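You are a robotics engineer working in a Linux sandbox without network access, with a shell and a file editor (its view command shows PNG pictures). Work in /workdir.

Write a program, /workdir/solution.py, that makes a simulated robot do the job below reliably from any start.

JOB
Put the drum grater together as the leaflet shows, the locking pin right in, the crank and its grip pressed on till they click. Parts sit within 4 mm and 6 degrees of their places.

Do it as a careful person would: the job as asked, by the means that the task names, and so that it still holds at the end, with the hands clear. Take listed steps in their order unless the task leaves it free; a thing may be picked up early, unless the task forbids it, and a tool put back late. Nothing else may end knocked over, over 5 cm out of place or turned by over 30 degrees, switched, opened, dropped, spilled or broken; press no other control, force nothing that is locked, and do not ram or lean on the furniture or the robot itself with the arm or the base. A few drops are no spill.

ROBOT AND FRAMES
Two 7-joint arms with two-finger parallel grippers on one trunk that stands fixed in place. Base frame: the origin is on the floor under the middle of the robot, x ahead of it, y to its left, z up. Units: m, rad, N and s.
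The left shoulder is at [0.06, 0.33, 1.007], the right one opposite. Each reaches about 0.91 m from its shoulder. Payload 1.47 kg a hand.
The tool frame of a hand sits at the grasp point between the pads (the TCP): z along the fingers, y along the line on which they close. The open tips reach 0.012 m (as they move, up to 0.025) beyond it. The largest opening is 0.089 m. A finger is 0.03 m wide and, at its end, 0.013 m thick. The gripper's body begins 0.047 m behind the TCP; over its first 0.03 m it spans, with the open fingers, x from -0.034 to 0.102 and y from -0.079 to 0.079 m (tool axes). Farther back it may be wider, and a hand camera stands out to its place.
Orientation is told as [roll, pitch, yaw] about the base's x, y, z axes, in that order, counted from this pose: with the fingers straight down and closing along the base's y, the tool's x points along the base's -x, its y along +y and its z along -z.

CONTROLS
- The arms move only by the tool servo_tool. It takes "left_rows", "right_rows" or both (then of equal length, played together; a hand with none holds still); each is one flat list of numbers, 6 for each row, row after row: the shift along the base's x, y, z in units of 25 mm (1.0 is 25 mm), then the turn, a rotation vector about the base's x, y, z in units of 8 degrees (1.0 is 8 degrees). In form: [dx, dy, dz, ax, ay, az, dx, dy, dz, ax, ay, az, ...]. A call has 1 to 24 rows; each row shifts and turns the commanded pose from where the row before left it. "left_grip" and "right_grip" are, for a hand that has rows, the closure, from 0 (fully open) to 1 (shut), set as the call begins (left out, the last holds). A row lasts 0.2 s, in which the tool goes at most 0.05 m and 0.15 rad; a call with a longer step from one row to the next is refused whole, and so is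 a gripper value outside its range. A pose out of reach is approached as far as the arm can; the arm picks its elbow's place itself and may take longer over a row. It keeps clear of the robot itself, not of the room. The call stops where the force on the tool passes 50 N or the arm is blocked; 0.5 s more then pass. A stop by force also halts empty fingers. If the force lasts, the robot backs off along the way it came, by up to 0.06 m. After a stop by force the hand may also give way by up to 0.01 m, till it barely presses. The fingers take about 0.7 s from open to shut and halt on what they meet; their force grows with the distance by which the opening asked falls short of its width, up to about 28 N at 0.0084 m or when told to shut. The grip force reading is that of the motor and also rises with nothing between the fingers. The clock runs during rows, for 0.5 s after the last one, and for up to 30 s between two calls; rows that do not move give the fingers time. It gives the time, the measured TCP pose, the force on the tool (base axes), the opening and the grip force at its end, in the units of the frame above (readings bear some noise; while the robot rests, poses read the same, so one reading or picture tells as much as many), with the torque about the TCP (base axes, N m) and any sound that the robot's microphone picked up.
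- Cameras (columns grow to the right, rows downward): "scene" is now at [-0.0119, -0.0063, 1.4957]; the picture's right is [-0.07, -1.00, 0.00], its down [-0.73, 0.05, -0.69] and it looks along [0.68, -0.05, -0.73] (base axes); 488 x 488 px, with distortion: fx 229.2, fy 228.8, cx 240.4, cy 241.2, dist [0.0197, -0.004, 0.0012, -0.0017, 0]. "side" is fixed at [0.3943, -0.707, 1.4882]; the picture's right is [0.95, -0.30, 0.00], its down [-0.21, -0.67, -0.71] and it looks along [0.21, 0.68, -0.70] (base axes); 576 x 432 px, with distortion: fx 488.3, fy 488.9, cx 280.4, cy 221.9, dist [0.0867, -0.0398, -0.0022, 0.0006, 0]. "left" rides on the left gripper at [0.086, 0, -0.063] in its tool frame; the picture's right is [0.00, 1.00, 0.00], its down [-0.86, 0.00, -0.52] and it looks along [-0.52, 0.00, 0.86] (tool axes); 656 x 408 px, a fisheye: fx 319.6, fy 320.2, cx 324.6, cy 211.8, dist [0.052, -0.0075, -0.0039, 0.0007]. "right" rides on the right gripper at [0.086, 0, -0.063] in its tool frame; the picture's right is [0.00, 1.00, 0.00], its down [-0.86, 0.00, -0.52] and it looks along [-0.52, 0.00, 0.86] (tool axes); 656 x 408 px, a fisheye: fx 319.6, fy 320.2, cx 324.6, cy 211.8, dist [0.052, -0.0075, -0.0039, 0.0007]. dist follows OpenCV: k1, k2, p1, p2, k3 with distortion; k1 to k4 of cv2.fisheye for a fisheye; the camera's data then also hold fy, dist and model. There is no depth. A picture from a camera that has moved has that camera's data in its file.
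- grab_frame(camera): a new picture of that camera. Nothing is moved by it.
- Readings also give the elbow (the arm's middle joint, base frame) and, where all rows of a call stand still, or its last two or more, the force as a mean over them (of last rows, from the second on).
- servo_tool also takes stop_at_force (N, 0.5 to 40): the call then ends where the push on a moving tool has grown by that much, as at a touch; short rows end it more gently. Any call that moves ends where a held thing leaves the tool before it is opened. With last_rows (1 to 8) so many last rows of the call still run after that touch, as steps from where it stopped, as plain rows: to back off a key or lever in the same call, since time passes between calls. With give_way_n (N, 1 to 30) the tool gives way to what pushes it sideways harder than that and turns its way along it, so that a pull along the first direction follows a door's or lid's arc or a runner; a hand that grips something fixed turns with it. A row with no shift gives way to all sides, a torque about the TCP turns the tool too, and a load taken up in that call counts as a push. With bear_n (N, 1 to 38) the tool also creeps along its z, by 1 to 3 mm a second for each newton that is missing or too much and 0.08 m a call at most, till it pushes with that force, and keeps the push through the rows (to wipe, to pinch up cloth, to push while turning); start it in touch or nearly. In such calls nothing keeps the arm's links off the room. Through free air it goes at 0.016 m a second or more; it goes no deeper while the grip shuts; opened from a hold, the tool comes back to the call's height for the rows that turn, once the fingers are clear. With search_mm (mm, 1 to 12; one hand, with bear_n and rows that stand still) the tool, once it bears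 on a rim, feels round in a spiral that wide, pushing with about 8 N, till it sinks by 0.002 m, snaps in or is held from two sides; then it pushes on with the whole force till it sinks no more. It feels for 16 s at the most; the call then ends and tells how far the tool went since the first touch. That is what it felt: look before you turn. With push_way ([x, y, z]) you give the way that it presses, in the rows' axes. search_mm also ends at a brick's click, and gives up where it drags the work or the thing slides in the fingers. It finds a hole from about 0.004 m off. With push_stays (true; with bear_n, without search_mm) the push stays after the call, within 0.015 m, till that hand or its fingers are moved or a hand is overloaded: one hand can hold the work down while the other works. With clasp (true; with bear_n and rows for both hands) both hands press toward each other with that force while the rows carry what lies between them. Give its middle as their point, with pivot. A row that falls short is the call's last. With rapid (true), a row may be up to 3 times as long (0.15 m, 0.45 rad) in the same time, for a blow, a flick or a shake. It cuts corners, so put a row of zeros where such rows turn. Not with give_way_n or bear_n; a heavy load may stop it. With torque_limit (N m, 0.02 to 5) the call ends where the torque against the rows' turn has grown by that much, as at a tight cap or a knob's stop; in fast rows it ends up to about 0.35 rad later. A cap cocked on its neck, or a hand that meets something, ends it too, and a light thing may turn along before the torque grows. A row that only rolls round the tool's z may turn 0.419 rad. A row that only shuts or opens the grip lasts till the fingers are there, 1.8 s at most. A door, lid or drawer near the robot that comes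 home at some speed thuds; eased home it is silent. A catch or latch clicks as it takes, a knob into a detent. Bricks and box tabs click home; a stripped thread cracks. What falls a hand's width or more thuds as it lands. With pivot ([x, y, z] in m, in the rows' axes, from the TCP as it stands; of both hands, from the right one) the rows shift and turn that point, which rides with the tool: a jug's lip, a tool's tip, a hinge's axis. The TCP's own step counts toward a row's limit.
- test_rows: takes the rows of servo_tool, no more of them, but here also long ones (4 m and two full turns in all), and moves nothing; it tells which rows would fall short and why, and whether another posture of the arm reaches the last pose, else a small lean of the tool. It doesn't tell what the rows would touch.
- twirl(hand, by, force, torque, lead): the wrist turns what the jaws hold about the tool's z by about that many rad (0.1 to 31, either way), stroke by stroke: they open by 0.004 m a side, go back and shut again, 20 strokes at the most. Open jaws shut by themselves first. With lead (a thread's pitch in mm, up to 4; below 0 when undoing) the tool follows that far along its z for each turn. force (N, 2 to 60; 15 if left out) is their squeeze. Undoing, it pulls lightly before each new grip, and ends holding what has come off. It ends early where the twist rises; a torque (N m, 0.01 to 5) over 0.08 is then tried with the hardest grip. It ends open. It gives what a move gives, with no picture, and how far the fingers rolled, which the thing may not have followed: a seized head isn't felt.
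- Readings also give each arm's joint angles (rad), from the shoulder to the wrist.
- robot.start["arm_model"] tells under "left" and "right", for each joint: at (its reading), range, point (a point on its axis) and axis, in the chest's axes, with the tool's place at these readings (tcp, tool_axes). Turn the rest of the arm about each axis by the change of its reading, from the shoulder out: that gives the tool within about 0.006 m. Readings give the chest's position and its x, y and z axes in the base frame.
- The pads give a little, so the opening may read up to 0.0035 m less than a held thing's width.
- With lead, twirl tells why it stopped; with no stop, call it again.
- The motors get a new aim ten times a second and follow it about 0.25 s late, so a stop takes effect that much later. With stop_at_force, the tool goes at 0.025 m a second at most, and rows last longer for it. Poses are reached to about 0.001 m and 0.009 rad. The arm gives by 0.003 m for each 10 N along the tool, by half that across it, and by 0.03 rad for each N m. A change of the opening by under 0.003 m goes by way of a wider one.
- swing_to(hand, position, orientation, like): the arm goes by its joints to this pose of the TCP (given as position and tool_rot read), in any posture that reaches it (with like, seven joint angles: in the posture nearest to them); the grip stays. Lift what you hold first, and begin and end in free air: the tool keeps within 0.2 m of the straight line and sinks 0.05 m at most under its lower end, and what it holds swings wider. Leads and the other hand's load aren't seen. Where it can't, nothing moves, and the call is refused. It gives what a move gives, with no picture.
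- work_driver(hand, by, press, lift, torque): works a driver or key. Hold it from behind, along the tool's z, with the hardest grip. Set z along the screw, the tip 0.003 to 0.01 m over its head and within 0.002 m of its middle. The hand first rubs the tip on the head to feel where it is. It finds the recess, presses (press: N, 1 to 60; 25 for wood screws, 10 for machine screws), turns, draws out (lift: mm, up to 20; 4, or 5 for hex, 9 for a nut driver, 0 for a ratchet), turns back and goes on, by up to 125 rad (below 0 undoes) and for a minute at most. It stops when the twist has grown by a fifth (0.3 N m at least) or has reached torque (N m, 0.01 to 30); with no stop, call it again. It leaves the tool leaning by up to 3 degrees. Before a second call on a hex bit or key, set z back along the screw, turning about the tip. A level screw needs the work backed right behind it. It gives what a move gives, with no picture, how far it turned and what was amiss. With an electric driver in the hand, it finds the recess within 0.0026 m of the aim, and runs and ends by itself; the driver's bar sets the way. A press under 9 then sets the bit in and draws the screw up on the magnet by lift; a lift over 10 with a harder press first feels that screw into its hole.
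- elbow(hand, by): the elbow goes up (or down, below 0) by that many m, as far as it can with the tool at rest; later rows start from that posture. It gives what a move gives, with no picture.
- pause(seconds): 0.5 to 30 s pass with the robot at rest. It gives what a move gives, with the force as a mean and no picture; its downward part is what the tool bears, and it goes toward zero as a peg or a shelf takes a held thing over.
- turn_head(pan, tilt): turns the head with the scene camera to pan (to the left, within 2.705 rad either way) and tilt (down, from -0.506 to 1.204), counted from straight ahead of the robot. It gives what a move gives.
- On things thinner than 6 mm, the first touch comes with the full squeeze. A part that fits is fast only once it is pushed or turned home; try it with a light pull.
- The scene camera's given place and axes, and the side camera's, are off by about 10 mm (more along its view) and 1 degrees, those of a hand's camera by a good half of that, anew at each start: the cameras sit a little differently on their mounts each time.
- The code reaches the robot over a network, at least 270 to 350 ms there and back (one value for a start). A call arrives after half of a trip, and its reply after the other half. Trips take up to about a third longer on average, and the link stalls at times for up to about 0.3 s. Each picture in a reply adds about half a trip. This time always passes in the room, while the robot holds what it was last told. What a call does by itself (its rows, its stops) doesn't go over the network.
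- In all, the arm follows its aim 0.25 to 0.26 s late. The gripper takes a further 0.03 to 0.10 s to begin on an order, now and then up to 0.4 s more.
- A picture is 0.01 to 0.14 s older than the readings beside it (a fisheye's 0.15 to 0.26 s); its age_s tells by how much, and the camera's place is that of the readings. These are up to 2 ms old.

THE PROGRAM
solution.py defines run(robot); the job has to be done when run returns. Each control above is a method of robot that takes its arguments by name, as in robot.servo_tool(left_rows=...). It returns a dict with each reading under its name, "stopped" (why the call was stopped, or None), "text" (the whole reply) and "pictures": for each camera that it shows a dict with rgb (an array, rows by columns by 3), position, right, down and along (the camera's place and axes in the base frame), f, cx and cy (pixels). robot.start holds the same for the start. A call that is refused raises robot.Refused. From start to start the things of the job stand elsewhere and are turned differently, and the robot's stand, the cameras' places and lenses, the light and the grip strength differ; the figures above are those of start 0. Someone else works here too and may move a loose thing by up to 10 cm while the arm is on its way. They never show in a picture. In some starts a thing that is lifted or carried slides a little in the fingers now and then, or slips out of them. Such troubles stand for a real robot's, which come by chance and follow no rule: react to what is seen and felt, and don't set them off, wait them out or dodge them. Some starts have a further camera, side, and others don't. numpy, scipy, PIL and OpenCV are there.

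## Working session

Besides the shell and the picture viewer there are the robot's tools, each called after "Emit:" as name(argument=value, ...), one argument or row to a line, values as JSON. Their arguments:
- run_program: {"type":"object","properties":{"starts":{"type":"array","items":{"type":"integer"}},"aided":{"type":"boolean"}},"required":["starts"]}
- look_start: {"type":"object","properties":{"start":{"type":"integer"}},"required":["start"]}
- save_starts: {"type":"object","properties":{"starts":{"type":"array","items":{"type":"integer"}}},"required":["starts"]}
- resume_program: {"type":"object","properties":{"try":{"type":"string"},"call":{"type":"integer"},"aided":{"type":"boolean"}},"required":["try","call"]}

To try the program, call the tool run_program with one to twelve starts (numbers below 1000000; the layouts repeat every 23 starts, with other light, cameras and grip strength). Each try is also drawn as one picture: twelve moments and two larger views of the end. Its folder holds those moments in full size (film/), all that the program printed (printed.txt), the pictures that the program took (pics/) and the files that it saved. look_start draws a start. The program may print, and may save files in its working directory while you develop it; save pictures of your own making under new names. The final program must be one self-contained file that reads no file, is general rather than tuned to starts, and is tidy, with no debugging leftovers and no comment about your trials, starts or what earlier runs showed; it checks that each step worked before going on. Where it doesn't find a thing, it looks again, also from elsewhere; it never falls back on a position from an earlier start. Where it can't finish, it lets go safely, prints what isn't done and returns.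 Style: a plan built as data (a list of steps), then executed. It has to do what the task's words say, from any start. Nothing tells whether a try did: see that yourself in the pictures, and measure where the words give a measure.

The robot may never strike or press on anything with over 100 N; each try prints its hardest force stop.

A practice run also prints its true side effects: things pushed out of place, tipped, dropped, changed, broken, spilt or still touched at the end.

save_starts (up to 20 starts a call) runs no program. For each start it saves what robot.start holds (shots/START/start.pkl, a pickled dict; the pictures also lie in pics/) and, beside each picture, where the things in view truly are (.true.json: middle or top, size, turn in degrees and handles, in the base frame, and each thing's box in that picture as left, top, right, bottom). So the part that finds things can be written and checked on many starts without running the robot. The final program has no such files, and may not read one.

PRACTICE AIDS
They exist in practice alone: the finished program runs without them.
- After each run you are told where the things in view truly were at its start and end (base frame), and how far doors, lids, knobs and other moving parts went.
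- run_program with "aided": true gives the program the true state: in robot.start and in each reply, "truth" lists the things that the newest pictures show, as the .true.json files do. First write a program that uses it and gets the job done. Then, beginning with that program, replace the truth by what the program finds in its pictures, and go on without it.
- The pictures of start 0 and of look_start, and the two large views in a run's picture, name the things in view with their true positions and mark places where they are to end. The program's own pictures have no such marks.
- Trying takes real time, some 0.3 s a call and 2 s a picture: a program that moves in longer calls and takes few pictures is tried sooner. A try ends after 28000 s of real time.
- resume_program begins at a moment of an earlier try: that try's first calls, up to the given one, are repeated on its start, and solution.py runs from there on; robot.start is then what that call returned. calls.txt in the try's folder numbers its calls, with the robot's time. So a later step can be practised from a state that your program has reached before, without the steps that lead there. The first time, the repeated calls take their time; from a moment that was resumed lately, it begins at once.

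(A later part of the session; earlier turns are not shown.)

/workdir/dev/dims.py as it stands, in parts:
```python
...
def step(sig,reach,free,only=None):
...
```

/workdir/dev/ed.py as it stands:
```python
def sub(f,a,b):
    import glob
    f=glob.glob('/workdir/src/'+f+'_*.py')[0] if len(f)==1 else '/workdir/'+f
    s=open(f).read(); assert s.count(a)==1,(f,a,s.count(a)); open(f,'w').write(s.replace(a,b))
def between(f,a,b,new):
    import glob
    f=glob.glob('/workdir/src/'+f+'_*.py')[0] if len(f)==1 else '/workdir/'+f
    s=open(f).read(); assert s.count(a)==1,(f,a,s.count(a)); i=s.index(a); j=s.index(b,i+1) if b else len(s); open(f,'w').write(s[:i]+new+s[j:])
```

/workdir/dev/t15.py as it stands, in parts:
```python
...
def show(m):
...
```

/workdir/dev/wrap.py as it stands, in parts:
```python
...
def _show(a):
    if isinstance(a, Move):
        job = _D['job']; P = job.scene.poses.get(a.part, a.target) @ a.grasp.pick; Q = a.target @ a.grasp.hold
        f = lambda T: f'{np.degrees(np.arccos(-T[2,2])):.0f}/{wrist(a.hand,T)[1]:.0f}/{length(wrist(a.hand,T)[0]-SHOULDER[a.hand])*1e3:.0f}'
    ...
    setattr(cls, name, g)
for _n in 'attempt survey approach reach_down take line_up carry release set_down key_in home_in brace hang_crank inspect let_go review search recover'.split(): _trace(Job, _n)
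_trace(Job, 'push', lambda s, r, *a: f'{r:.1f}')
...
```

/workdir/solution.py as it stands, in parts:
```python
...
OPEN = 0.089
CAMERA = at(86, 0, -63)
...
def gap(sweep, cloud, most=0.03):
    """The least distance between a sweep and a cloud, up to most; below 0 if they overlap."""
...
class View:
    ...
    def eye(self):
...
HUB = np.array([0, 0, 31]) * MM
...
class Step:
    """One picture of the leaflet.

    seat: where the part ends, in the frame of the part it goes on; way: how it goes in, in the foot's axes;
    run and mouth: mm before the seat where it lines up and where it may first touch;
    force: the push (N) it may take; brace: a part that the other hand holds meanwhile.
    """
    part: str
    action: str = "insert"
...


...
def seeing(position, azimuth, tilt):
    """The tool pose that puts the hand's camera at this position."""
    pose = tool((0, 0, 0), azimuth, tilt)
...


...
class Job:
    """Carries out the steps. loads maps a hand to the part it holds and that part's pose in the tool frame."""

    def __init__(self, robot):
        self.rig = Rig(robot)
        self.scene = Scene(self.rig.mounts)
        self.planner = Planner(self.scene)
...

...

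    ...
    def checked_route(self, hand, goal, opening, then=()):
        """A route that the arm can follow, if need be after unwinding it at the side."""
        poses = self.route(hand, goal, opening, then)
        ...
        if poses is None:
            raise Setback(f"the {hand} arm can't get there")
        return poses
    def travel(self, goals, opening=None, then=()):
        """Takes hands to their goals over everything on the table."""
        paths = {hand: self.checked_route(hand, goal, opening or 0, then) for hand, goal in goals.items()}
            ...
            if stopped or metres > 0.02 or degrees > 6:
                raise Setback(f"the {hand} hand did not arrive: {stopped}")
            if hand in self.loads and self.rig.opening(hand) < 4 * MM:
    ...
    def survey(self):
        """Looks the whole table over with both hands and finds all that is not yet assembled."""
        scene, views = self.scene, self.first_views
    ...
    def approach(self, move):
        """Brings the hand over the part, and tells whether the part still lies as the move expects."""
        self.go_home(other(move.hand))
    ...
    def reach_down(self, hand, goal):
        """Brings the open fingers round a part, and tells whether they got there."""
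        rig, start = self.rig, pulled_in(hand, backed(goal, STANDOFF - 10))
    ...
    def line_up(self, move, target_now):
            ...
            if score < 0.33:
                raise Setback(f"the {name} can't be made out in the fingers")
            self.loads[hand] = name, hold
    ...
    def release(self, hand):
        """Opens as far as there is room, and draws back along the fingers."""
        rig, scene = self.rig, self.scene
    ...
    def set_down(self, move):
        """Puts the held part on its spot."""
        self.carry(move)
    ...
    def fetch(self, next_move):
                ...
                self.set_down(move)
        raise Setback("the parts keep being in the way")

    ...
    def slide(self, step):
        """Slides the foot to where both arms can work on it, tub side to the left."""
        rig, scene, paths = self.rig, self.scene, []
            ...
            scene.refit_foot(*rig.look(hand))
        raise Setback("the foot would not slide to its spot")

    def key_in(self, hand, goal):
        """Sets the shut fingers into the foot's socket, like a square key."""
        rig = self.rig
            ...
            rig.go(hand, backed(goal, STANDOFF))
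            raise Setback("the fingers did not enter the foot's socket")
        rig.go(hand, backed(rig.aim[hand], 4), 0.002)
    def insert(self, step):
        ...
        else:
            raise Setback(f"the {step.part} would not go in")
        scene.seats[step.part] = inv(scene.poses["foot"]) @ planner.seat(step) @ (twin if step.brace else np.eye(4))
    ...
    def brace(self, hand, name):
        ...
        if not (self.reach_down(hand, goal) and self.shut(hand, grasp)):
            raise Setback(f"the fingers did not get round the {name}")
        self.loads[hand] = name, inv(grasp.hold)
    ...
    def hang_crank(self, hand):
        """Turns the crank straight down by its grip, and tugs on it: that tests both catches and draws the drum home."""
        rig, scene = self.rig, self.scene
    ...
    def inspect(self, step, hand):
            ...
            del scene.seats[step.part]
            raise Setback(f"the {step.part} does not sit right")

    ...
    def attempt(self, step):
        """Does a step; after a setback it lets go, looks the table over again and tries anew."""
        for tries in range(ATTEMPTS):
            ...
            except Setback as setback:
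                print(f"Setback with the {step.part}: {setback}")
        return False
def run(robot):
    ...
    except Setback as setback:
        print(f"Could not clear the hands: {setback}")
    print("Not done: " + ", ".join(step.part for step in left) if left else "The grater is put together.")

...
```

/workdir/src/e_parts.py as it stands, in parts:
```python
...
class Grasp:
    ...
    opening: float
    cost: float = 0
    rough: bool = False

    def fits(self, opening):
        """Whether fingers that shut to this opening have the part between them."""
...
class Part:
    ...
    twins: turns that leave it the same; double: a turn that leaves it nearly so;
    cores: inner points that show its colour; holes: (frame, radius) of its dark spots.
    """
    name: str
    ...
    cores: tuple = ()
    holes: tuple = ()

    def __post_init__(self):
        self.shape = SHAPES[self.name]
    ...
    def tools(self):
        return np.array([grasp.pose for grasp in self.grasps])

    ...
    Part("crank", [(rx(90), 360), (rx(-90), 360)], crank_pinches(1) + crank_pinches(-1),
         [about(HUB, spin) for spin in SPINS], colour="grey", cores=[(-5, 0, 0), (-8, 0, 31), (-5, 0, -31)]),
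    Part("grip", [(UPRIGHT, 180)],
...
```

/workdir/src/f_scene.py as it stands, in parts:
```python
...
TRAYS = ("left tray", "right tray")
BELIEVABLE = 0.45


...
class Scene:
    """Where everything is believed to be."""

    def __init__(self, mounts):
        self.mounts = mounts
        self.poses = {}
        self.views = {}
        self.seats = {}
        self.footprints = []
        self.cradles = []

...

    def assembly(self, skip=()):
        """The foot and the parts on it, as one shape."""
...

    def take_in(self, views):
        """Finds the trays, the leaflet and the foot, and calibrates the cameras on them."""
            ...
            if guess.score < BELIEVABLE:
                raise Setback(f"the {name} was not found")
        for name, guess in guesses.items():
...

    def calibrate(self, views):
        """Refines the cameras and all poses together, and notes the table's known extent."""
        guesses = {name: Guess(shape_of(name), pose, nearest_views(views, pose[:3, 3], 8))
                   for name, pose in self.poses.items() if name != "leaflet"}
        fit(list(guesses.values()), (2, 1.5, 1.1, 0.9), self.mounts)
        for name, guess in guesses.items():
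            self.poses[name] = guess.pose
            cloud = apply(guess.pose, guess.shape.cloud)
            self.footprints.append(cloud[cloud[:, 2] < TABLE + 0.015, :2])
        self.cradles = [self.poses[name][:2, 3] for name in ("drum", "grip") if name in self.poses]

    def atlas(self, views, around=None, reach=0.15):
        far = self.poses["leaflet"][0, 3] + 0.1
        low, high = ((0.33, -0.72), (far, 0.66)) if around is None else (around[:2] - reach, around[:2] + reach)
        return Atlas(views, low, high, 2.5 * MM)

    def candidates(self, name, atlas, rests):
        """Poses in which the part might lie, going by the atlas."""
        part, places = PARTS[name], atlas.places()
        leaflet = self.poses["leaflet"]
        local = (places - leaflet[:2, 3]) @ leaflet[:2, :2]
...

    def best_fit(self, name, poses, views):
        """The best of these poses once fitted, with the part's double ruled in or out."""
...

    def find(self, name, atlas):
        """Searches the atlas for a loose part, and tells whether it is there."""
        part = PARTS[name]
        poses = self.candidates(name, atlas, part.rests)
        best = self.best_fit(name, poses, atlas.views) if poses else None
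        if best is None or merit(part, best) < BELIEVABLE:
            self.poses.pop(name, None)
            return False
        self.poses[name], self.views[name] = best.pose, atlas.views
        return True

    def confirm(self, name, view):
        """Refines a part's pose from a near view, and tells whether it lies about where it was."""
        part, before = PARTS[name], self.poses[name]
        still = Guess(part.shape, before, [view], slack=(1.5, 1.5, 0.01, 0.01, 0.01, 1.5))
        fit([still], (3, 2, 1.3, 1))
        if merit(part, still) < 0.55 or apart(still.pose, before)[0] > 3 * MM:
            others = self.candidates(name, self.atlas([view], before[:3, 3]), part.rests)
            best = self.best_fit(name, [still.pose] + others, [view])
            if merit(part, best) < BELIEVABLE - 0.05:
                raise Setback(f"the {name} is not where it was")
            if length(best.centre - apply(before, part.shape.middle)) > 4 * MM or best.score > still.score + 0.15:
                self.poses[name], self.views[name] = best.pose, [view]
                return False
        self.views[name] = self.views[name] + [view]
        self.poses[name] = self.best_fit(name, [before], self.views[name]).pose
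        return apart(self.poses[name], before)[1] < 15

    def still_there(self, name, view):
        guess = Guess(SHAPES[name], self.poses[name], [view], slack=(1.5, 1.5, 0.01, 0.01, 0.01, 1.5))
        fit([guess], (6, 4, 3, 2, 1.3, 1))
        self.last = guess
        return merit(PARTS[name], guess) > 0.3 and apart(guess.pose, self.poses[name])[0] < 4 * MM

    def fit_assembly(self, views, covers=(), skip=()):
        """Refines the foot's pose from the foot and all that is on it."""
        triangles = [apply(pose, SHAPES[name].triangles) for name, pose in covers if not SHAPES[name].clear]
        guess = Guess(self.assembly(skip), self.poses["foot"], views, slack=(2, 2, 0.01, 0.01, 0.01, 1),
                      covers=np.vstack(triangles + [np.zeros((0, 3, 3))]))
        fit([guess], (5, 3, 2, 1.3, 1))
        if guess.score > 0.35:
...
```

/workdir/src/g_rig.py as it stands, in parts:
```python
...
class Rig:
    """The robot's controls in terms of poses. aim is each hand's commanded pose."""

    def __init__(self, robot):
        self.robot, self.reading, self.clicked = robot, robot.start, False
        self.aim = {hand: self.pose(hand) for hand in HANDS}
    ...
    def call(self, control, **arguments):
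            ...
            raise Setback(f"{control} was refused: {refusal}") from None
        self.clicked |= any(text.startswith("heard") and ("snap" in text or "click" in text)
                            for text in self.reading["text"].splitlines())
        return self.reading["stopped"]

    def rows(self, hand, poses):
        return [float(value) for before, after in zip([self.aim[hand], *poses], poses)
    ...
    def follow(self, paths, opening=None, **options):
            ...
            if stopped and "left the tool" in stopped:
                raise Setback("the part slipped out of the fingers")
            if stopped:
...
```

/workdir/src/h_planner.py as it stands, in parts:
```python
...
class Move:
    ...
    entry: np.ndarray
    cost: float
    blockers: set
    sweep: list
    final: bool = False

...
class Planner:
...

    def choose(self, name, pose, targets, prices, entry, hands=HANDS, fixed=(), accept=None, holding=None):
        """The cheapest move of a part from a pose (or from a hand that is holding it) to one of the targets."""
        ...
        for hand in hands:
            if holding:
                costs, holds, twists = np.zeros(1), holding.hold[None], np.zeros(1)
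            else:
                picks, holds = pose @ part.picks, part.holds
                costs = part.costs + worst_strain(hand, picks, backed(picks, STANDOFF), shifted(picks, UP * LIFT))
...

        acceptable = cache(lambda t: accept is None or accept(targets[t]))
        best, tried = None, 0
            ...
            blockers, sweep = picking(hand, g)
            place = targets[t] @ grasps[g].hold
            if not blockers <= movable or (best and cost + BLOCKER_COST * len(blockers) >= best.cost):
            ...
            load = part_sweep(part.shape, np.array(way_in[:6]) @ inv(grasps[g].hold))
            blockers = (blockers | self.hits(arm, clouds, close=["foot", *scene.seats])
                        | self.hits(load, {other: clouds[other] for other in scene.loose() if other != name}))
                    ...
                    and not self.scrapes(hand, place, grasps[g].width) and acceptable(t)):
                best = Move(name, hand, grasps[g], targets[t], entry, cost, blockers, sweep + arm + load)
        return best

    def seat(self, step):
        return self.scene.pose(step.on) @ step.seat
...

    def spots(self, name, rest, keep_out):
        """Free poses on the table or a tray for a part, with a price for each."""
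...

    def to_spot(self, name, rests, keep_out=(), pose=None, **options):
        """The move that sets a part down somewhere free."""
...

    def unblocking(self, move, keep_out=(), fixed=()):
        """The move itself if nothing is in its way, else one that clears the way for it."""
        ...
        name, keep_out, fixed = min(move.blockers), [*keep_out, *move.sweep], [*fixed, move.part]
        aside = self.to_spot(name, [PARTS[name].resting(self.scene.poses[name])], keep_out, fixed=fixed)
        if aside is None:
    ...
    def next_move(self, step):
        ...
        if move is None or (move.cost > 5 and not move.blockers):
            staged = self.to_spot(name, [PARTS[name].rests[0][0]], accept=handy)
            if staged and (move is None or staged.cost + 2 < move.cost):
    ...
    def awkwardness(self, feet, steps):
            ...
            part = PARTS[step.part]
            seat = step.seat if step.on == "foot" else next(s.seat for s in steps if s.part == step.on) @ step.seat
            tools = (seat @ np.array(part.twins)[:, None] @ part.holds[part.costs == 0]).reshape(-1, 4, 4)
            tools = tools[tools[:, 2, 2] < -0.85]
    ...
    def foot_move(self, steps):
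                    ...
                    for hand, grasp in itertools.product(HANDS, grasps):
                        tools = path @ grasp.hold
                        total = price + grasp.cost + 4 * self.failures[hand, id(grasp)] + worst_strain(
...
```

```bash
cd /workdir/dev; python - <<'E'
from ed import *
# ---------------- parts
sub('e',"""    cores: inner points that show its colour; holes: (frame, radius) of its dark spots.
""","""    cores: inner points that show its colour; holes: (frame, radius) of its dark spots;
    hinge: the point that it swings about once it is fitted.
""")
sub('e',"    holes: tuple = ()\n","    holes: tuple = ()\n    hinge: np.ndarray = None\n")
sub('e',"""colour="grey", cores=[(-5, 0, 0), (-8, 0, 31), (-5, 0, -31)]),""","""hinge=HUB,
         colour="grey", cores=[(-5, 0, 0), (-8, 0, 31), (-5, 0, -31)]),""")
# ---------------- scene
sub('f',"BELIEVABLE = 0.45\n","""BELIEVABLE = 0.42
PLAUSIBLE = 0.33
SLIDES = [at(x, 0, z) @ ry(pitch) for x, z, pitch in ((0, 0, 0), (6, 0, 0), (-6, 0, 0), (0, 6, 0), (0, -5, 0), (0, 12, 0),
                                                      (0, 0, 8), (0, 0, -8), (0, 0, 18), (0, 0, -18))]
SKEWS = [at(0, 0, z) @ rx(roll) @ ry(pitch) for z in (0, 6) for roll, pitch in (
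    (0, 0), (8, 0), (-8, 0), (16, 0), (-16, 0), (24, 0), (-24, 0), (0, 30), (0, -30), (0, 45), (0, -45))]
""")
sub('f','''    """Where everything is believed to be."""
''','''    """Where everything is believed to be.

    poses: the things on the table; views: the pictures that showed them there; seats: the fitted parts,
    in the foot's frame; marks: the first sightings, which the cameras are calibrated on.
    """
''')
sub('f',"        self.footprints = []\n","        self.marks = {}\n        self.close_ups = Counter()\n        self.footprints = []\n")
between('f','    def assembly(','    def take_in(','''    def covers(self, skip, held=()):
        """The triangles that may hide a part: the assembly's, and those of held (name, pose) pairs."""
        pairs = [(name, self.pose(name)) for name in ("foot", *self.seats) if name not in skip] + list(held)
        return np.vstack([apply(pose, SHAPES[name].triangles) for name, pose in pairs if not SHAPES[name].clear]
                         + [np.zeros((0, 3, 3))])

''')
between('f','    def calibrate(','    def atlas(','''    def calibrate(self, views):
        """Refines the cameras and all poses together, and notes the table's known extent."""
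        self.marks = {name: Guess(shape_of(name), pose, nearest_views(views, pose[:3, 3], 8))
                      for name, pose in self.poses.items() if name != "leaflet"}
        fit(list(self.marks.values()), (2, 1.5, 1.1, 0.9), self.mounts)
        for name, guess in self.marks.items():
            self.poses[name] = guess.pose
            cloud = apply(guess.pose, guess.shape.cloud)
            self.footprints.append(cloud[cloud[:, 2] < TABLE + 0.015, :2])
        self.cradles = [self.poses[name][:2, 3] for name in ("drum", "grip") if name in self.poses]

    def recalibrate(self, name, view):
        """Adds one of a camera's first near views to the calibration, if its part has not moved yet."""
        mark = self.marks.get(name)
        if mark and self.close_ups[view.hand] < 3 and apart(mark.pose, self.poses[name])[0] < 3 * MM:
            self.close_ups[view.hand] += 1
            mark.views.append(view)
            fit(list(self.marks.values()), (3, 2, 1.3, 0.9), self.mounts)

''')
between('f','    def candidates(','    def best_fit(','''    def candidates(self, name, atlas):
        """Poses in which the part might lie, going by the atlas."""
        part, places = PARTS[name], atlas.places()
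        local = apply(inv(self.poses["leaflet"]), np.dstack([places, np.zeros(atlas.size)]))
        allowed = (local[..., 0] < 0) | (np.abs(local[..., 1]) > 0.21)
        if name != "foot":
            local = apply(inv(self.poses["foot"]), np.dstack([places, np.zeros(atlas.size)]))
            allowed &= (np.abs(local[..., 0]) > 0.1) | (np.abs(local[..., 1]) > 0.065)
        if part.colour:
            height = np.mean(apply(part.rests[0][0], np.array(part.cores) * MM)[:, 2])
            painted = (atlas.painted(part.colour, TABLE + height) > 0.45).astype(np.uint8)
            allowed &= cv2.dilate(painted, np.ones((int(2 * part.shape.radius / atlas.cell),) * 2)) > 0
        raised = self.beyond_rim(places) < 0
        return [pose for rest, span in part.rests
                for score, pose in atlas.match(part.shape, rest, span, raised, allowed, 6) if score > 0]

''')
between('f','    def find(',None,'''    def find(self, name, atlas):
        """Searches the atlas for a loose part, and tells whether it is there."""
        part = PARTS[name]
        poses = self.candidates(name, atlas) + ([self.poses.pop(name)] if name in self.poses else [])
        best = self.best_fit(name, poses, atlas.views) if poses else None
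        if best is None or merit(part, best) < BELIEVABLE:
            return False
        self.poses[name], self.views[name] = best.pose, atlas.views
        return True

    def in_place(self, name, view):
        """The part's fit to a view where it is believed to lie, and whether that bears the belief out."""
        guess = Guess(SHAPES[name], self.poses[name], [view], slack=(1.5, 1.5, 0.01, 0.01, 0.01, 1.5))
        fit([guess], (5, 3, 2, 1.3, 1))
        return guess, merit(PARTS[name], guess) > PLAUSIBLE and apart(guess.pose, self.poses[name])[0] < 4 * MM

    def confirm(self, name, view):
        """Refines a part's pose from a near view, and tells whether it lies about where it was."""
        part, before = PARTS[name], self.poses[name]
        still, unmoved = self.in_place(name, view)
        if not unmoved or merit(part, still) < 0.6:
            others = self.candidates(name, self.atlas([view], before[:3, 3]))
            best = self.best_fit(name, [still.pose] + others, [view])
            if merit(part, best) < PLAUSIBLE:
                raise Setback(f"the {name} is not where it was")
            if not unmoved or merit(part, best) > merit(part, still) + 0.1:
                self.poses[name], self.views[name] = best.pose, [view]
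                return False
        self.recalibrate(name, view)
        self.views[name] = self.views[name] + [view]
        self.poses[name] = self.best_fit(name, [before], self.views[name]).pose
        return apart(self.poses[name], before)[1] < 15

    def fit_held(self, name, hold, view):
        """The part's pose in the tool frame, and the fit's merit; it may have slid between the pads."""
        part = PARTS[name]
        pads = np.array([0, 0, tip_depth(view.opening) - 0.012])

        def fitted(slides, slack):
            guesses = [Guess(part.shape, view.tool @ about(pads, slide) @ hold, [view], slack, view.tool[:3, :3],
                             pivot=apply(inv(hold), pads)) for slide in slides]
            fit(guesses, (6, 4, 3, 2, 1.3, 1))
            return max(guesses, key=lambda guess: guess.score)

        best = fitted(SLIDES[:1], (1.5, 0.5, 0.6, 0.7, 1.5, 1))
        for slides, slack in ((SLIDES, (2, 0.5, 2, 0.7, 2, 1)), (SKEWS, (3, 3, 3, 3, 3, 3))):
            if slides is SLIDES or best.score < 0.5:
                rival = fitted(slides, slack)
                best = rival if rival.score > best.score + 0.05 else best
        return inv(view.tool) @ best.pose, merit(part, best)

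    def refit_foot(self, view):
        """Finds the foot again after it was slid to about where it is believed to be."""
        near = [self.poses["foot"] @ about([0.024, 0, 0], rz(yaw)) for yaw in (0, -6, 6)]
        guesses = [Guess(SHAPES["foot"], pose, [view]) for pose in near]
        fit(guesses, (8, 6, 4, 3, 2, 1.3, 1))
        best = max(guesses, key=lambda guess: guess.score)
        if best.score < BELIEVABLE:
            raise Setback("the foot is not where it was slid to")
        self.poses["foot"], self.views["foot"] = best.pose, [view]

    def fit_assembly(self, views, held=(), skip=(), starts=None, slack=(2, 2, 0.01, 0.01, 0.01, 1)):
        """Refines the foot's pose from the foot and all that is on it, and tells whether they show."""
        members = {"foot": np.eye(4), **self.seats}
        shape = Shape(*[apply(seat, rings) for name, seat in members.items() for rings in SHAPES[name].lofts
                        if name not in skip and not SHAPES[name].clear], step=3.5 * MM)
        guesses = [Guess(shape, pose, views, slack, covers=self.covers(members, held))
                   for pose in starts or [self.poses["foot"]]]
        fit(guesses, (5, 3, 2, 1.3, 1))
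        best = max(guesses, key=lambda guess: guess.score)
        if best.score > PLAUSIBLE:
            self.poses["foot"] = best.pose
        return best.score > PLAUSIBLE

    def find_assembly(self, atlas):
        """Searches the atlas for the foot with what is on it."""
        views = nearest_views(atlas.views, self.poses["foot"][:3, 3], 4)
        starts = [self.poses["foot"], *self.candidates("foot", atlas)[:2]]
        if not self.fit_assembly(views, starts=starts, slack=Guess.slack):
            raise Setback("the foot was not found")
        self.views["foot"] = atlas.views

    def measure(self, name, starts, views, play, held=()):
        """The best fit of a part on the assembly, from these poses; play: its freedom in the foot's axes."""
        part, covers = PARTS[name], self.covers([name], held)
        play = play if part.hinge is None else (play[0], 0.5, 0.5, 8, 0.5, 0.5)
        guesses = [Guess(part.shape, pose, views, play, self.poses["foot"][:3, :3], covers, part.hinge)
                   for pose in starts]
        if len(guesses) > 4:
            fit(guesses, (6, 4))
            guesses = guesses[:1] + sorted(guesses[1:], key=lambda guess: -guess.score)[:3]
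        fit(guesses, (4, 3, 2, 1.3, 1))
        return max(guesses, key=lambda guess: guess.score + 0.03 * (guess is guesses[0]))

    def seat(self, step):
        return self.pose(step.on) @ step.seat

    def way(self, step):
        return self.poses["foot"][:3, :3] @ step.way

    def sight_seat(self, step, view, held):
        """Where a view shows the step's seat to be, going by the part that it is on, which may lean."""
        if not self.fit_assembly([view], held):
            raise Setback("the foot is not where it was")
        base = self.measure(step.on, [self.pose(step.on)], [view], (1.2, 1.2, 0.01, 0.2, 0.2, 1.5), held)
        return base.pose @ step.seat if base.score > BELIEVABLE else self.seat(step)

    def sight_part(self, step, views):
        """The pose in which a part shows in its seat or on the way in, and how far off that is; else None."""
        name, part = step.part, PARTS[step.part]
        self.fit_assembly(views, [(name, self.seat(step))] * (part.hinge is None), [name])
        seat = self.seat(step)
        starts = [shifted(seat, -self.way(step) * back * MM) for back in range(0, int(step.mouth) + 1, 5)]
        if part.hinge is not None:
            starts = [start @ twin for start in starts[:3:2] for twin in part.twins]
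        best = self.measure(name, starts, views, (2.5, 2.5, 1.5, 1.5, 1.5, 1.5))
        if merit(part, best) < PLAUSIBLE:
            return None
        return best.pose, length(best.centre - replace(best, pose=seat).centre)

''')
# ---------------- planner
s=open('/workdir/src/h_planner.py').read()
s=s.replace('grasp.hold','grasp.pose').replace('grasp.pick','grasp.pose').replace('grasps[g].hold','grasps[g].pose').replace('part.holds','part.tools'); open('/workdir/src/h_planner.py','w').write(s)
between('h','    def choose(','        @cache','''    def choose(self, name, pose, targets, prices, entry, hands=HANDS, fixed=(), accept=None, final=False):
        """The cheapest move of a part from a pose to one of the targets."""
        part, scene = PARTS[name], self.scene
        clouds, assembly = scene.clouds(skip=[name]), ["foot", *scene.seats]
        movable = set(scene.loose()) - {name, *fixed}
        grasps, picks, options = part.grasps, pose @ part.tools, []
        for hand in hands:
            costs = part.costs + worst_strain(hand, picks, backed(picks, STANDOFF), shifted(picks, UP * LIFT))
            costs += [4 * self.failures[hand, id(grasp)] for grasp in grasps]
            costs[part.rough & final] = np.inf
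            usable = np.argsort(costs)[:min(150, np.isfinite(costs).sum())]
            places = targets @ part.tools[usable, None]
            twists = np.abs(wrist(hand, places)[1] - wrist(hand, picks[usable, None])[1])
            total = (costs[usable, None] + prices + 0.003 * twists
                     + worst_strain(hand, places, shifted(places, entry), backed(places, 40)))
            options += [(total[g, t], hand, usable[g], t) for g in range(len(usable))
                        for t in np.argsort(total[g])[:40] if np.isfinite(total[g, t])]

''')
between('h','            if holding:\n','        acceptable =','''            sweep = self.pick_sweep(hand, picks[g], grasps[g])
            if self.scrapes(hand, picks[g], grasps[g].width) or gap(sweep[:2], apply(pose, part.shape.cloud)) < MM:
                return {name}, []
            return self.hits(sweep, clouds, close=assembly), sweep

''')
sub('h','close=["foot", *scene.seats])','close=assembly)')
sub('h','cost, blockers, sweep + arm + load)','cost, blockers, sweep + arm + load, final)')
between('h','    def seat(','    def spots(','''    def to_seat(self, step, pose, twins=None):
        """The move that takes a part from this pose straight to its seat."""
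        targets = self.scene.seat(step) @ np.array(twins or PARTS[step.part].twins)
        return self.choose(step.part, pose, targets, 0, -self.scene.way(step) * step.run * MM, step.hands, final=True)

''')
between('h','    def to_spot(','    def unblocking(','''    def to_spot(self, name, rest, keep_out=(), **options):
        """The move that sets a part down somewhere free."""
        spots = self.spots(name, rest, keep_out)
        if not spots:
            return None
        targets, prices = (np.array(column) for column in zip(*spots))
        return self.choose(name, self.scene.poses[name], targets, prices, UP * 0.025, **options)

''')
sub('h',"[PARTS[name].resting(self.scene.poses[name])], keep_out","PARTS[name].resting(self.scene.poses[name]), keep_out")
sub('h',"self.to_spot(name, [PARTS[name].rests[0][0]], accept=handy)","self.to_spot(name, PARTS[name].rests[0][0], accept=handy)")
sub('h',"""            seat = step.seat if step.on == "foot" else next(s.seat for s in steps if s.part == step.on) @ step.seat
            tools = (seat @ np""","""            tools = (step.home @ np""")
E
cat > /workdir/src/i_job.py <<'E'
# --------------------------------------------------------------------- job

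@dataclass
class Step:
    """One picture of the leaflet.

    seat: where the part ends, in the frame of the part it goes on; way: how it goes in, in the foot's axes;
    run and mouth: mm before the seat where it lines up and where it may first touch;
    force: the push (N) that it may take; play: how far (mm) from its seat it may show;
    click: it is home once it clicks; brace: a part that the other hand holds meanwhile.
    """
    part: str
    action: str = "insert"
    on: str = "foot"
    seat: np.ndarray = None
    way: tuple = (0, 0, -1)
    run: float = 0
    mouth: float = 0
    force: float = 7
    play: float = 4
    hands: tuple = HANDS
    click: bool = False
    brace: str = None
    finish: str = None

    @property
    def home(self):
        """The seat in the foot's frame."""
        return self.seat if self.on == "foot" else STEPS[self.on].home @ self.seat


PLAN = [
    Step("foot", "slide"),
    Step("tub", seat=at(-58, 0, 16), run=40, mouth=6, force=5),
    Step("column", seat=at(24, 0, 16), run=44, mouth=28),
    Step("housing", on="column", seat=at(0, 0, 64), run=48, mouth=32),
    Step("pin", on="housing", seat=at(0, -15, 15.5) @ rz(90), way=(0, 1, 0), run=72, mouth=47),
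    Step("drum", on="housing", seat=at(0.3, 0, 66.3), way=(1, 0, 0), run=126, mouth=82, force=5, play=8,
         hands=("left",)),
    Step("crank", on="housing", seat=at(71, 0, 35.3), way=(-1, 0, 0), run=37, mouth=21, force=10, play=7,
         hands=("right",), click=True, brace="drum"),
    Step("grip", on="crank", seat=at(20.4, 0, -31), way=(-1, 0, 0), run=38, mouth=22, play=5,
         hands=("right",), click=True, finish="hang_crank"),
    Step("hopper", on="housing", seat=at(0, 0, 107), run=30, mouth=13, force=6),
    Step("pusher", on="housing", seat=at(0, 0, 88), run=68, mouth=33, force=5),
]
STEPS = {step.part: step for step in PLAN}
ATTEMPTS = 6
NUDGES = np.array([(0, 0), (2, 0), (-2, 0), (0, 2), (0, -2), (2, 2), (-2, -2), (2, -2), (-2, 2)]) * MM


def seeing(position, azimuth, tilt):
    """The tool pose that puts the hand's camera at this position."""
    pose = tool((0, 0, 0), azimuth, tilt)
    return shifted(pose, position - (pose @ CAMERA)[:3, 3])


def lookouts(*stations):
    """Poses for both hands, from (x, y, z, azimuth, tilt) of the left camera."""
    return [{hand: seeing(np.array([x, y * SIDE[hand], z]), azimuth * SIDE[hand], tilt) for hand in HANDS}
            for x, y, z, azimuth, tilt in stations]


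SURVEYS = [
    lookouts((0.56, 0.15, 1.11, -90, 31), (0.72, 0.15, 1.11, -25, 35), (0.72, 0.42, 1.11, 5, 35),
             (0.50, 0.42, 1.11, 15, 35)),
    lookouts((0.48, 0.16, 1.08, -70, 25), (0.66, 0.18, 1.1, -70, 31), (0.75, 0.3, 1.08, -10, 40),
             (0.66, 0.52, 1.08, 30, 40), (0.53, 0.33, 1.08, 0, 30)),
]
HOME = SURVEYS[0][-1]


def other(hand):
    return HANDS[1 - HANDS.index(hand)]


class Job:
    """Carries out the steps.

    loads: by hand, the part it holds and that part's pose in the tool frame;
    started: the poses of parts that were let go before they were home.
    """

    def __init__(self, robot):
        self.rig = Rig(robot)
        self.scene = Scene(self.rig.mounts)
        self.planner = Planner(self.scene)
        self.loads = {}
        self.started = {}
        self.first_views = [self.rig.view(hand, robot.start) for hand in HANDS]

    # moving about

    def route(self, hand, goal, opening, then=()):
        rig = self.rig
        for poses in self.planner.routes(hand, rig.aim[hand], rig.twist(hand), goal, max(opening, rig.opening(hand)),
                                         self.loads.get(hand)):
            if rig.reaches(hand, [*poses, *then]):
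                return poses
        return None

    def checked_route(self, hand, goal, opening, then=()):
        """A route that the arm can follow, if need be after unwinding it at the side."""
        poses = self.route(hand, goal, opening, then)
        if poses is None:
            aside = np.array([0.45, 0.33 * SIDE[hand], 1.05])
            retreat = self.route(hand, frame(aside, self.rig.aim[hand][:3, :3]), opening)
            if retreat:
                self.rig.follow({hand: retreat})
            else:
                self.rig.go(hand, pulled_in(hand, shifted(self.rig.aim[hand], UP * 0.1)))
            self.rig.unwind(hand, tool(aside, SIDE[hand] * np.clip(wrist(hand, goal)[1], -140, 140)))
            poses = self.route(hand, goal, opening, then)
        if poses is None:
            raise Setback(f"the {hand} arm can't get there")
        return poses

    def travel(self, goals, opening=None, then=()):
        """Takes hands to their goals over everything on the table."""
        paths = {hand: self.checked_route(hand, goal, opening or 0, then) for hand, goal in goals.items()}
        stopped = self.rig.follow(paths, opening)
        for hand, goal in goals.items():
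            metres, degrees = apart(self.rig.pose(hand), goal)
            if stopped or metres > 0.02 or degrees > 6:
                raise Setback(f"the {hand} hand did not arrive: {stopped}")
            if hand in self.loads and self.rig.opening(hand) < 4 * MM:
                raise Setback("the part slipped out of the fingers")

    def go_home(self, *hands):
        away = [hand for hand in hands if apart(self.rig.aim[hand], HOME[hand])[0] > 0.02]
        for hand in away:
            self.travel({hand: HOME[hand]})

    # looking

    def survey(self, stations):
        """Looks the whole table over with both hands and finds all that is not yet assembled."""
        scene, views = self.scene, self.first_views
        self.first_views = []
        for goals in stations:
            self.travel(goals, OPEN)
            views += self.rig.look(*HANDS)
        if not scene.marks:
            scene.take_in(views)
        atlas = scene.atlas(views)
        if scene.marks:
            scene.find_assembly(atlas)
        for name in PARTS:
            if name != "foot" and name not in scene.seats:
                scene.find(name, atlas)
        if not scene.marks:
            scene.calibrate(views)
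        return views

    def side_views(self, hand):
        """Two views of the assembly from the hand's own side."""
        self.go_home(other(hand))
        views = []
        for way in (-1, 1):
            end = rz(90 + 90 * SIDE[hand]) @ seeing(np.array([191, 45 * way, 240]) * MM, 25 * way, -12)
            self.travel({hand: self.scene.poses["foot"] @ at(24, 0, 0) @ end}, OPEN)
            views += self.rig.look(hand)
        return views

    def inspect(self, step, views):
        """Tells whether the views show the part in its seat, and notes it if it is only partly in."""
        scene, name = self.scene, step.part
        self.started.pop(name, None)
        scene.seats.pop(name, None)
        pose, off = scene.sight_part(step, views) or (None, np.inf)
        if off < step.play * MM and (not step.click or name in self.rig.clicked):
            scene.seats[name] = step.home if PARTS[name].hinge is None else inv(scene.poses["foot"]) @ pose
        elif pose is not None:
            self.started[name] = pose
        return name in scene.seats

    # handling parts

    def approach(self, move):
        """Brings the hand over the part, and tells whether the part still lies as the move expects."""
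        self.go_home(other(move.hand))
        goal = self.scene.poses[move.part] @ move.grasp.pose
        self.travel({move.hand: backed(goal, STANDOFF)}, move.grasp.opening, [goal])
        return self.scene.confirm(move.part, *self.rig.look(move.hand))

    def reach_down(self, hand, goal):
        """Brings the open fingers round a part, and tells whether they got there."""
        rig, start = self.rig, pulled_in(hand, backed(goal, STANDOFF - 10))
        rig.follow({hand: line(rig.aim[hand], start, 0.005, 0.04) + line(start, goal, 0.005)}, stop_at_force=7)
        return apart(rig.pose(hand), goal)[0] < 3.5 * MM

    def shut(self, hand, name, pose, grasp):
        """Shuts the fingers on the part at this pose, and tells whether they have it; if not, they open again."""
        rig = self.rig
        missed = (inv(rig.pose(hand)) @ pose @ grasp.pose)[:3, 3] * [1, 0, 1]
        rig.stay(hand, opening=0)
        if grasp.fits(rig.opening(hand)):
            self.loads[hand] = name, frame(missed) @ inv(grasp.pose)
        else:
            rig.stay(hand, opening=grasp.opening)
        return hand in self.loads

    def take(self, move):
        """Takes hold of a loose part. If it is not where it was seen, the hand backs off and finds it again."""
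        rig, scene, hand, name = self.rig, self.scene, move.hand, move.part
        goal = scene.poses[name] @ move.grasp.pose
        if (self.reach_down(hand, goal) and scene.in_place(name, *rig.look(hand))[1]
                and self.shut(hand, name, scene.poses[name], move.grasp)):
            return True
        rig.go(hand, pulled_in(hand, backed(goal, STANDOFF)), 0.01)
        rig.go(hand, pulled_in(hand, shifted(rig.aim[hand], UP * 0.06)), opening=OPEN)
        if scene.confirm(name, *rig.look(hand)):
            self.planner.failures[hand, id(move.grasp)] += 1
        return False

    def take_fitted(self, hand, name, pose, grasp):
        """Takes hold of a part on the assembly."""
        goal = pose @ grasp.pose
        self.travel({hand: backed(goal, STANDOFF)}, grasp.opening, [goal])
        if not (self.reach_down(hand, goal) and self.shut(hand, name, pose, grasp)):
            self.rig.go(hand, backed(goal, STANDOFF), 0.008)
            self.planner.failures[hand, id(grasp)] += 1
            raise Setback(f"the fingers did not get round the {name}")

    def carry(self, move):
        goal = move.target @ inv(self.loads[move.hand][1])
        self.travel({move.hand: shifted(goal, move.entry)}, then=[goal])

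    def line_up(self, move, step=None):
        """Corrects by sight how the held part stands before its spot, or the step's seat; gives the tool's goal."""
        rig, scene, hand, name = self.rig, self.scene, move.hand, move.part
        target, twin = move.target, step and min(PARTS[name].twins, key=lambda turned: apart(
            scene.seat(step) @ turned, move.target)[1])
        for _ in range(3):
            view, = rig.look(hand)
            hold, score = scene.fit_held(name, self.loads[hand][1], view)
            if score < PLAUSIBLE:
                raise Setback(f"the {name} can't be made out in the fingers")
            self.loads[hand] = name, hold
            if step:
                target = scene.sight_seat(step, view, [(name, view.tool @ hold)]) @ twin
            goal = target @ inv(hold)
            metres, degrees = apart(rig.aim[hand], shifted(goal, move.entry))
            if metres < 5 * MM and degrees < 4:
                break
            rig.go(hand, shifted(goal, move.entry), 0.005, stop_at_force=10)
        return goal

    def push(self, hand, goal, entry, mouth, beyond, force):
        """Feeds the part in, slowly where it may touch, and tells whether the force stopped it."""
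        rig, left, poses = self.rig, length(entry) / MM, []
        while left > -beyond:
            left = max(-beyond, left - (1.5 if abs(left - mouth) < 6 or left < 7 else 5))
            poses.append(shifted(goal, unit(entry) * left * MM))
        return rig.follow({hand: line(rig.aim[hand], shifted(goal, entry), 0.003, 0.03) + poses}, stop_at_force=force)

    def ease(self):
        """Lets the holding hands give way until they barely press."""
        rig = self.rig
        for _ in range(4):
            strained = [hand for hand in self.loads if length(rig.force(hand)) > 3]
            if strained:
                rig.follow({hand: line(rig.aim[hand], shifted(rig.aim[hand], rig.force(hand) * 0.25 * MM), 0.002)
                            for hand in strained})

    def release(self, hand):
        """Opens as far as there is room, and draws back along the fingers."""
        rig, scene = self.rig, self.scene
        self.ease()
        name, _ = self.loads.pop(hand)
        clouds = scene.clouds(skip=[name]).values()
        for room in (16, 11, 6.5):
            opening = min(OPEN, rig.opening(hand) + room * MM)
            sweep = arm_sweep(hand, [backed(rig.aim[hand], back) for back in (0, 20, 40)], opening)
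            if min(gap(sweep, cloud) for cloud in clouds) > 2 * MM:
                break
        rig.stay(hand, opening=opening)
        clear = backed(rig.aim[hand], 35)
        rig.follow({hand: line(rig.aim[hand], clear, 0.008) + line(clear, pulled_in(hand, backed(clear, 30)), 0.015)})

    def set_down(self, move, by_sight=True):
        """Puts the held part on its spot."""
        self.carry(move)
        goal = self.line_up(move) if by_sight else move.target @ inv(self.loads[move.hand][1])
        self.push(move.hand, goal, move.entry, 0, 4 if by_sight else 10, 4)
        self.scene.poses[move.part], self.scene.views[move.part] = move.target, []
        self.release(move.hand)

    def fetch(self, next_move):
        """Makes moves until the final one has its part in the hand; the foot is only approached."""
        for _ in range(12):
            move = next_move()
            if move is None:
                return None
            if not self.approach(move):
                continue
            if move.part == "foot":
                return move
            if self.take(move):
                self.rig.go(move.hand, shifted(self.rig.aim[move.hand], UP * LIFT), 0.007)
                if move.final:
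                    return move
                self.set_down(move)
        raise Setback("the parts keep being in the way")

    # the steps

    def slide(self, step):
        """Slides the foot to where both arms can work on it, tub side to the left."""
        rig, scene, paths = self.rig, self.scene, []

        def next_move():
            move, paths[:] = self.planner.foot_move(PLAN[1:])
            return move and self.planner.unblocking(move)

        for _ in range(4):
            move = self.fetch(next_move)
            if move is None:
                return
            hand, grasp = move.hand, move.grasp
            if not grasp.width:
                self.key_in(hand, scene.poses["foot"] @ grasp.pose)
            elif not self.take(move):
                continue
            self.loads.clear()
            start = rig.aim[hand] @ inv(paths[0] @ grasp.pose)
            rig.follow({hand: [shifted(pose @ grasp.pose, (start @ pose - pose)[:3, 3] * UP) for pose in paths]})
            rig.stay(hand, 3, give_way_n=2)
            foot = rig.pose(hand) @ inv(grasp.pose)
            scene.poses["foot"] = frame([*foot[:2, 3], TABLE]) @ rz(heading(foot))
            rig.stay(hand, opening=grasp.opening)
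            rig.go(hand, backed(rig.aim[hand], 35), 0.005)
            rig.go(hand, backed(rig.aim[hand], 55), opening=OPEN)
            scene.refit_foot(*rig.look(hand))
        raise Setback("the foot would not slide to its spot")

    def key_in(self, hand, goal):
        """Sets the shut fingers into the foot's socket, like a square key."""
        rig = self.rig
        rig.go(hand, backed(goal, 26), 0.005, stop_at_force=10)
        rig.stay(hand, 5, bear_n=15, search_mm=3)
        if rig.pose(hand)[2, 3] > goal[2, 3] + 4 * MM:
            rig.go(hand, backed(goal, STANDOFF))
            raise Setback("the fingers did not enter the foot's socket")
        rig.go(hand, backed(rig.aim[hand], 4), 0.002)

    def bring(self, step):
        """Gets the step's part into a hand, before its seat, and gives that move."""
        scene, planner, name = self.scene, self.planner, step.part
        if name in self.started:
            pose, seat = self.started[name], scene.seat(step)
            move = planner.to_seat(step, pose, [min(PARTS[name].twins, key=lambda twin: apart(seat @ twin, pose)[1])])
            if move is None or move.blockers:
                raise Setback(f"the {name} is partly in and can't be taken hold of")
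            self.go_home(other(move.hand))
            self.take_fitted(move.hand, name, pose, move.grasp)
            return replace(move, entry=unit(move.entry) * (apart(pose, move.target)[0] + 3 * MM))
        if name not in scene.poses:
            raise Setback(f"the {name} was not found")
        move = self.fetch(lambda: planner.next_move(step))
        self.carry(move)
        return move

    def insert(self, step):
        """Fetches a part, pushes it home and looks whether it sits."""
        rig, scene = self.rig, self.scene
        move = self.bring(step)
        hand = move.hand
        if step.brace:
            self.brace(other(hand), STEPS[step.brace])
        for _ in range(3):
            goal = self.line_up(move, step)
            if self.home_in(step, hand, goal, move.entry):
                break
            rig.go(hand, shifted(goal, move.entry), 0.004)
        else:
            self.planner.failures[hand, id(move.grasp)] += 1
            raise Setback(f"the {step.part} would not go in")
        scene.seats[step.part] = inv(scene.poses["foot"]) @ move.target
        if step.finish:
            getattr(self, step.finish)(hand)
        for holder in (hand, other(hand)):
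            if holder in self.loads:
                self.release(holder)
        if not self.inspect(step, self.side_views(hand) if step.brace else rig.look(hand)):
            raise Setback(f"the {step.part} does not sit right")

    def home_in(self, step, hand, goal, entry):
        """Pushes the lined-up part in, trying again a little aside if it catches; tells whether it is home."""
        rig, way = self.rig, -unit(entry)
        across = self.scene.poses["foot"][:3, :3][:, np.equal(step.way, 0)]
        rig.listen_for(step.part)
        for nudge in NUDGES:
            stopped = self.push(hand, shifted(goal, across @ nudge), entry, step.mouth, 1, step.force)
            short = (goal - rig.pose(hand))[:3, 3] @ way
            if step.part in rig.clicked or short < min(6, step.mouth / 2) * MM:
                break
            entry = -way * (short + 5 * MM)
            rig.go(hand, shifted(rig.aim[hand], -way * 5 * MM), 0.003)
        else:
            return False
        for _ in range(6):
            pressed = -rig.force(hand) @ way > step.force * (1 if step.click else 0.6)
            if step.part in rig.clicked or pressed or (stopped and not step.click):
                break
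            stopped = rig.go(hand, shifted(rig.aim[hand], way * 2 * MM), 0.001, stop_at_force=step.force)
        return step.part in rig.clicked or not step.click

    def brace(self, hand, step):
        """Takes hold of a fitted part and presses it home, so that it stays while another is pressed on it."""
        way = self.scene.way(step)
        self.take_fitted(hand, step.part, shifted(self.scene.pose(step.part), -way * 4 * MM), PARTS[step.part].grasps[0])
        self.rig.go(hand, shifted(self.rig.aim[hand], way * 4.5 * MM), 0.001, stop_at_force=3)

    def hang_crank(self, hand):
        """Turns the crank straight down by its grip, and tugs on it: that tests both catches and draws the drum home."""
        rig, scene = self.rig, self.scene
        foot, start = scene.poses["foot"], rig.aim[hand]
        hub, outward = apply(foot @ STEPS["crank"].home, HUB), foot[:3, 0]
        grip = (start @ self.loads[hand][1])[:3, 3]
        degrees = np.degrees(np.arctan2((hub - grip) @ foot[:3, 1], (hub - grip)[2]))
        poses = []
        for share in np.linspace(0, 1, int(abs(degrees) / 3) + 2):
            moved = apply(about(hub, turn(outward * np.radians(degrees * share))), grip)
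            poses.append(shifted(about(grip, turn(outward * np.radians(np.clip(degrees, -25, 25) * share))) @ start,
                                 moved - grip))
        rig.follow({hand: poses}, stop_at_force=12)
        self.ease()
        scene.seats.update(crank=STEPS["crank"].home, grip=STEPS["grip"].home)
        if not rig.go(hand, shifted(rig.aim[hand], outward * 0.024), 0.001, stop_at_force=4):
            del scene.seats["grip"]
            rig.go(hand, shifted(rig.aim[hand], outward * 0.025), 0.005)
            raise Setback("the grip came off when it was tugged")
        rig.go(hand, shifted(rig.aim[hand], -outward * 0.002), 0.001)

    # setbacks

    def let_go(self):
        """Lets go of parts on the assembly, and puts others back where they were taken from."""
        for hand, (name, _) in list(self.loads.items()):
            if self.rig.opening(hand) < 4 * MM:
                del self.loads[hand]
            elif name in self.scene.seats or name in self.started:
                self.release(hand)
        for hand, (name, _) in list(self.loads.items()):
            self.go_home(other(hand))
            self.set_down(Move(name, hand, None, self.scene.poses[name], UP * 0.025), by_sight=False)

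    def attempt(self, step):
        """Does a step; after a setback it lets go, looks the table over again and tries anew."""
        for tries in range(ATTEMPTS):
            try:
                if tries or not self.scene.marks:
                    self.let_go()
                    views = self.survey(SURVEYS[tries // 2 % 2 if self.scene.marks else tries % 2])
                    if step.seat is not None and self.inspect(step, nearest_views(views, self.scene.seat(step)[:3, 3])):
                        return True
                getattr(self, step.action)(step)
                return True
            except Setback as setback:
                print(f"Setback with the {step.part}: {setback}")
        return False


def run(robot):
    job = Job(robot)
    left = list(PLAN)
    while left and job.attempt(left[0]):
        left.pop(0)
    try:
        job.let_go()
        job.go_home(*HANDS)
    except Setback as setback:
        print(f"Could not clear the hands: {setback}")
    print("Not done: " + ", ".join(step.part for step in left) if left else "The grater is put together.")
E
cd /workdir/dev; python - <<'E'
from ed import *
sub('h',"""    cost: float
    blockers: set
    sweep: list
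""","""    cost: float = 0
    blockers: set = frozenset()
    sweep: list = ()
""")
sub('g','''aim is each hand's commanded pose."""''','''aim: each hand's commanded pose; clicked: parts heard to click."""''')
sub('g',"self.robot, self.reading, self.clicked = robot, robot.start, False","self.robot, self.reading = robot, robot.start\n        self.pressed, self.clicked = None, set()")
between('g','        self.clicked |= any','        return self.reading["stopped"]','''        if any(text.startswith("heard") and ("snap" in text or "click" in text)
               for text in self.reading["text"].splitlines()):
            self.clicked.add(self.pressed)
''')
sub('g','    def rows(','''    def listen_for(self, name):
        """From now on a click is taken to be this part's."""
        self.pressed = name
        self.clicked.discard(name)

    def rows(''')
E
```

```text
(no output)
```

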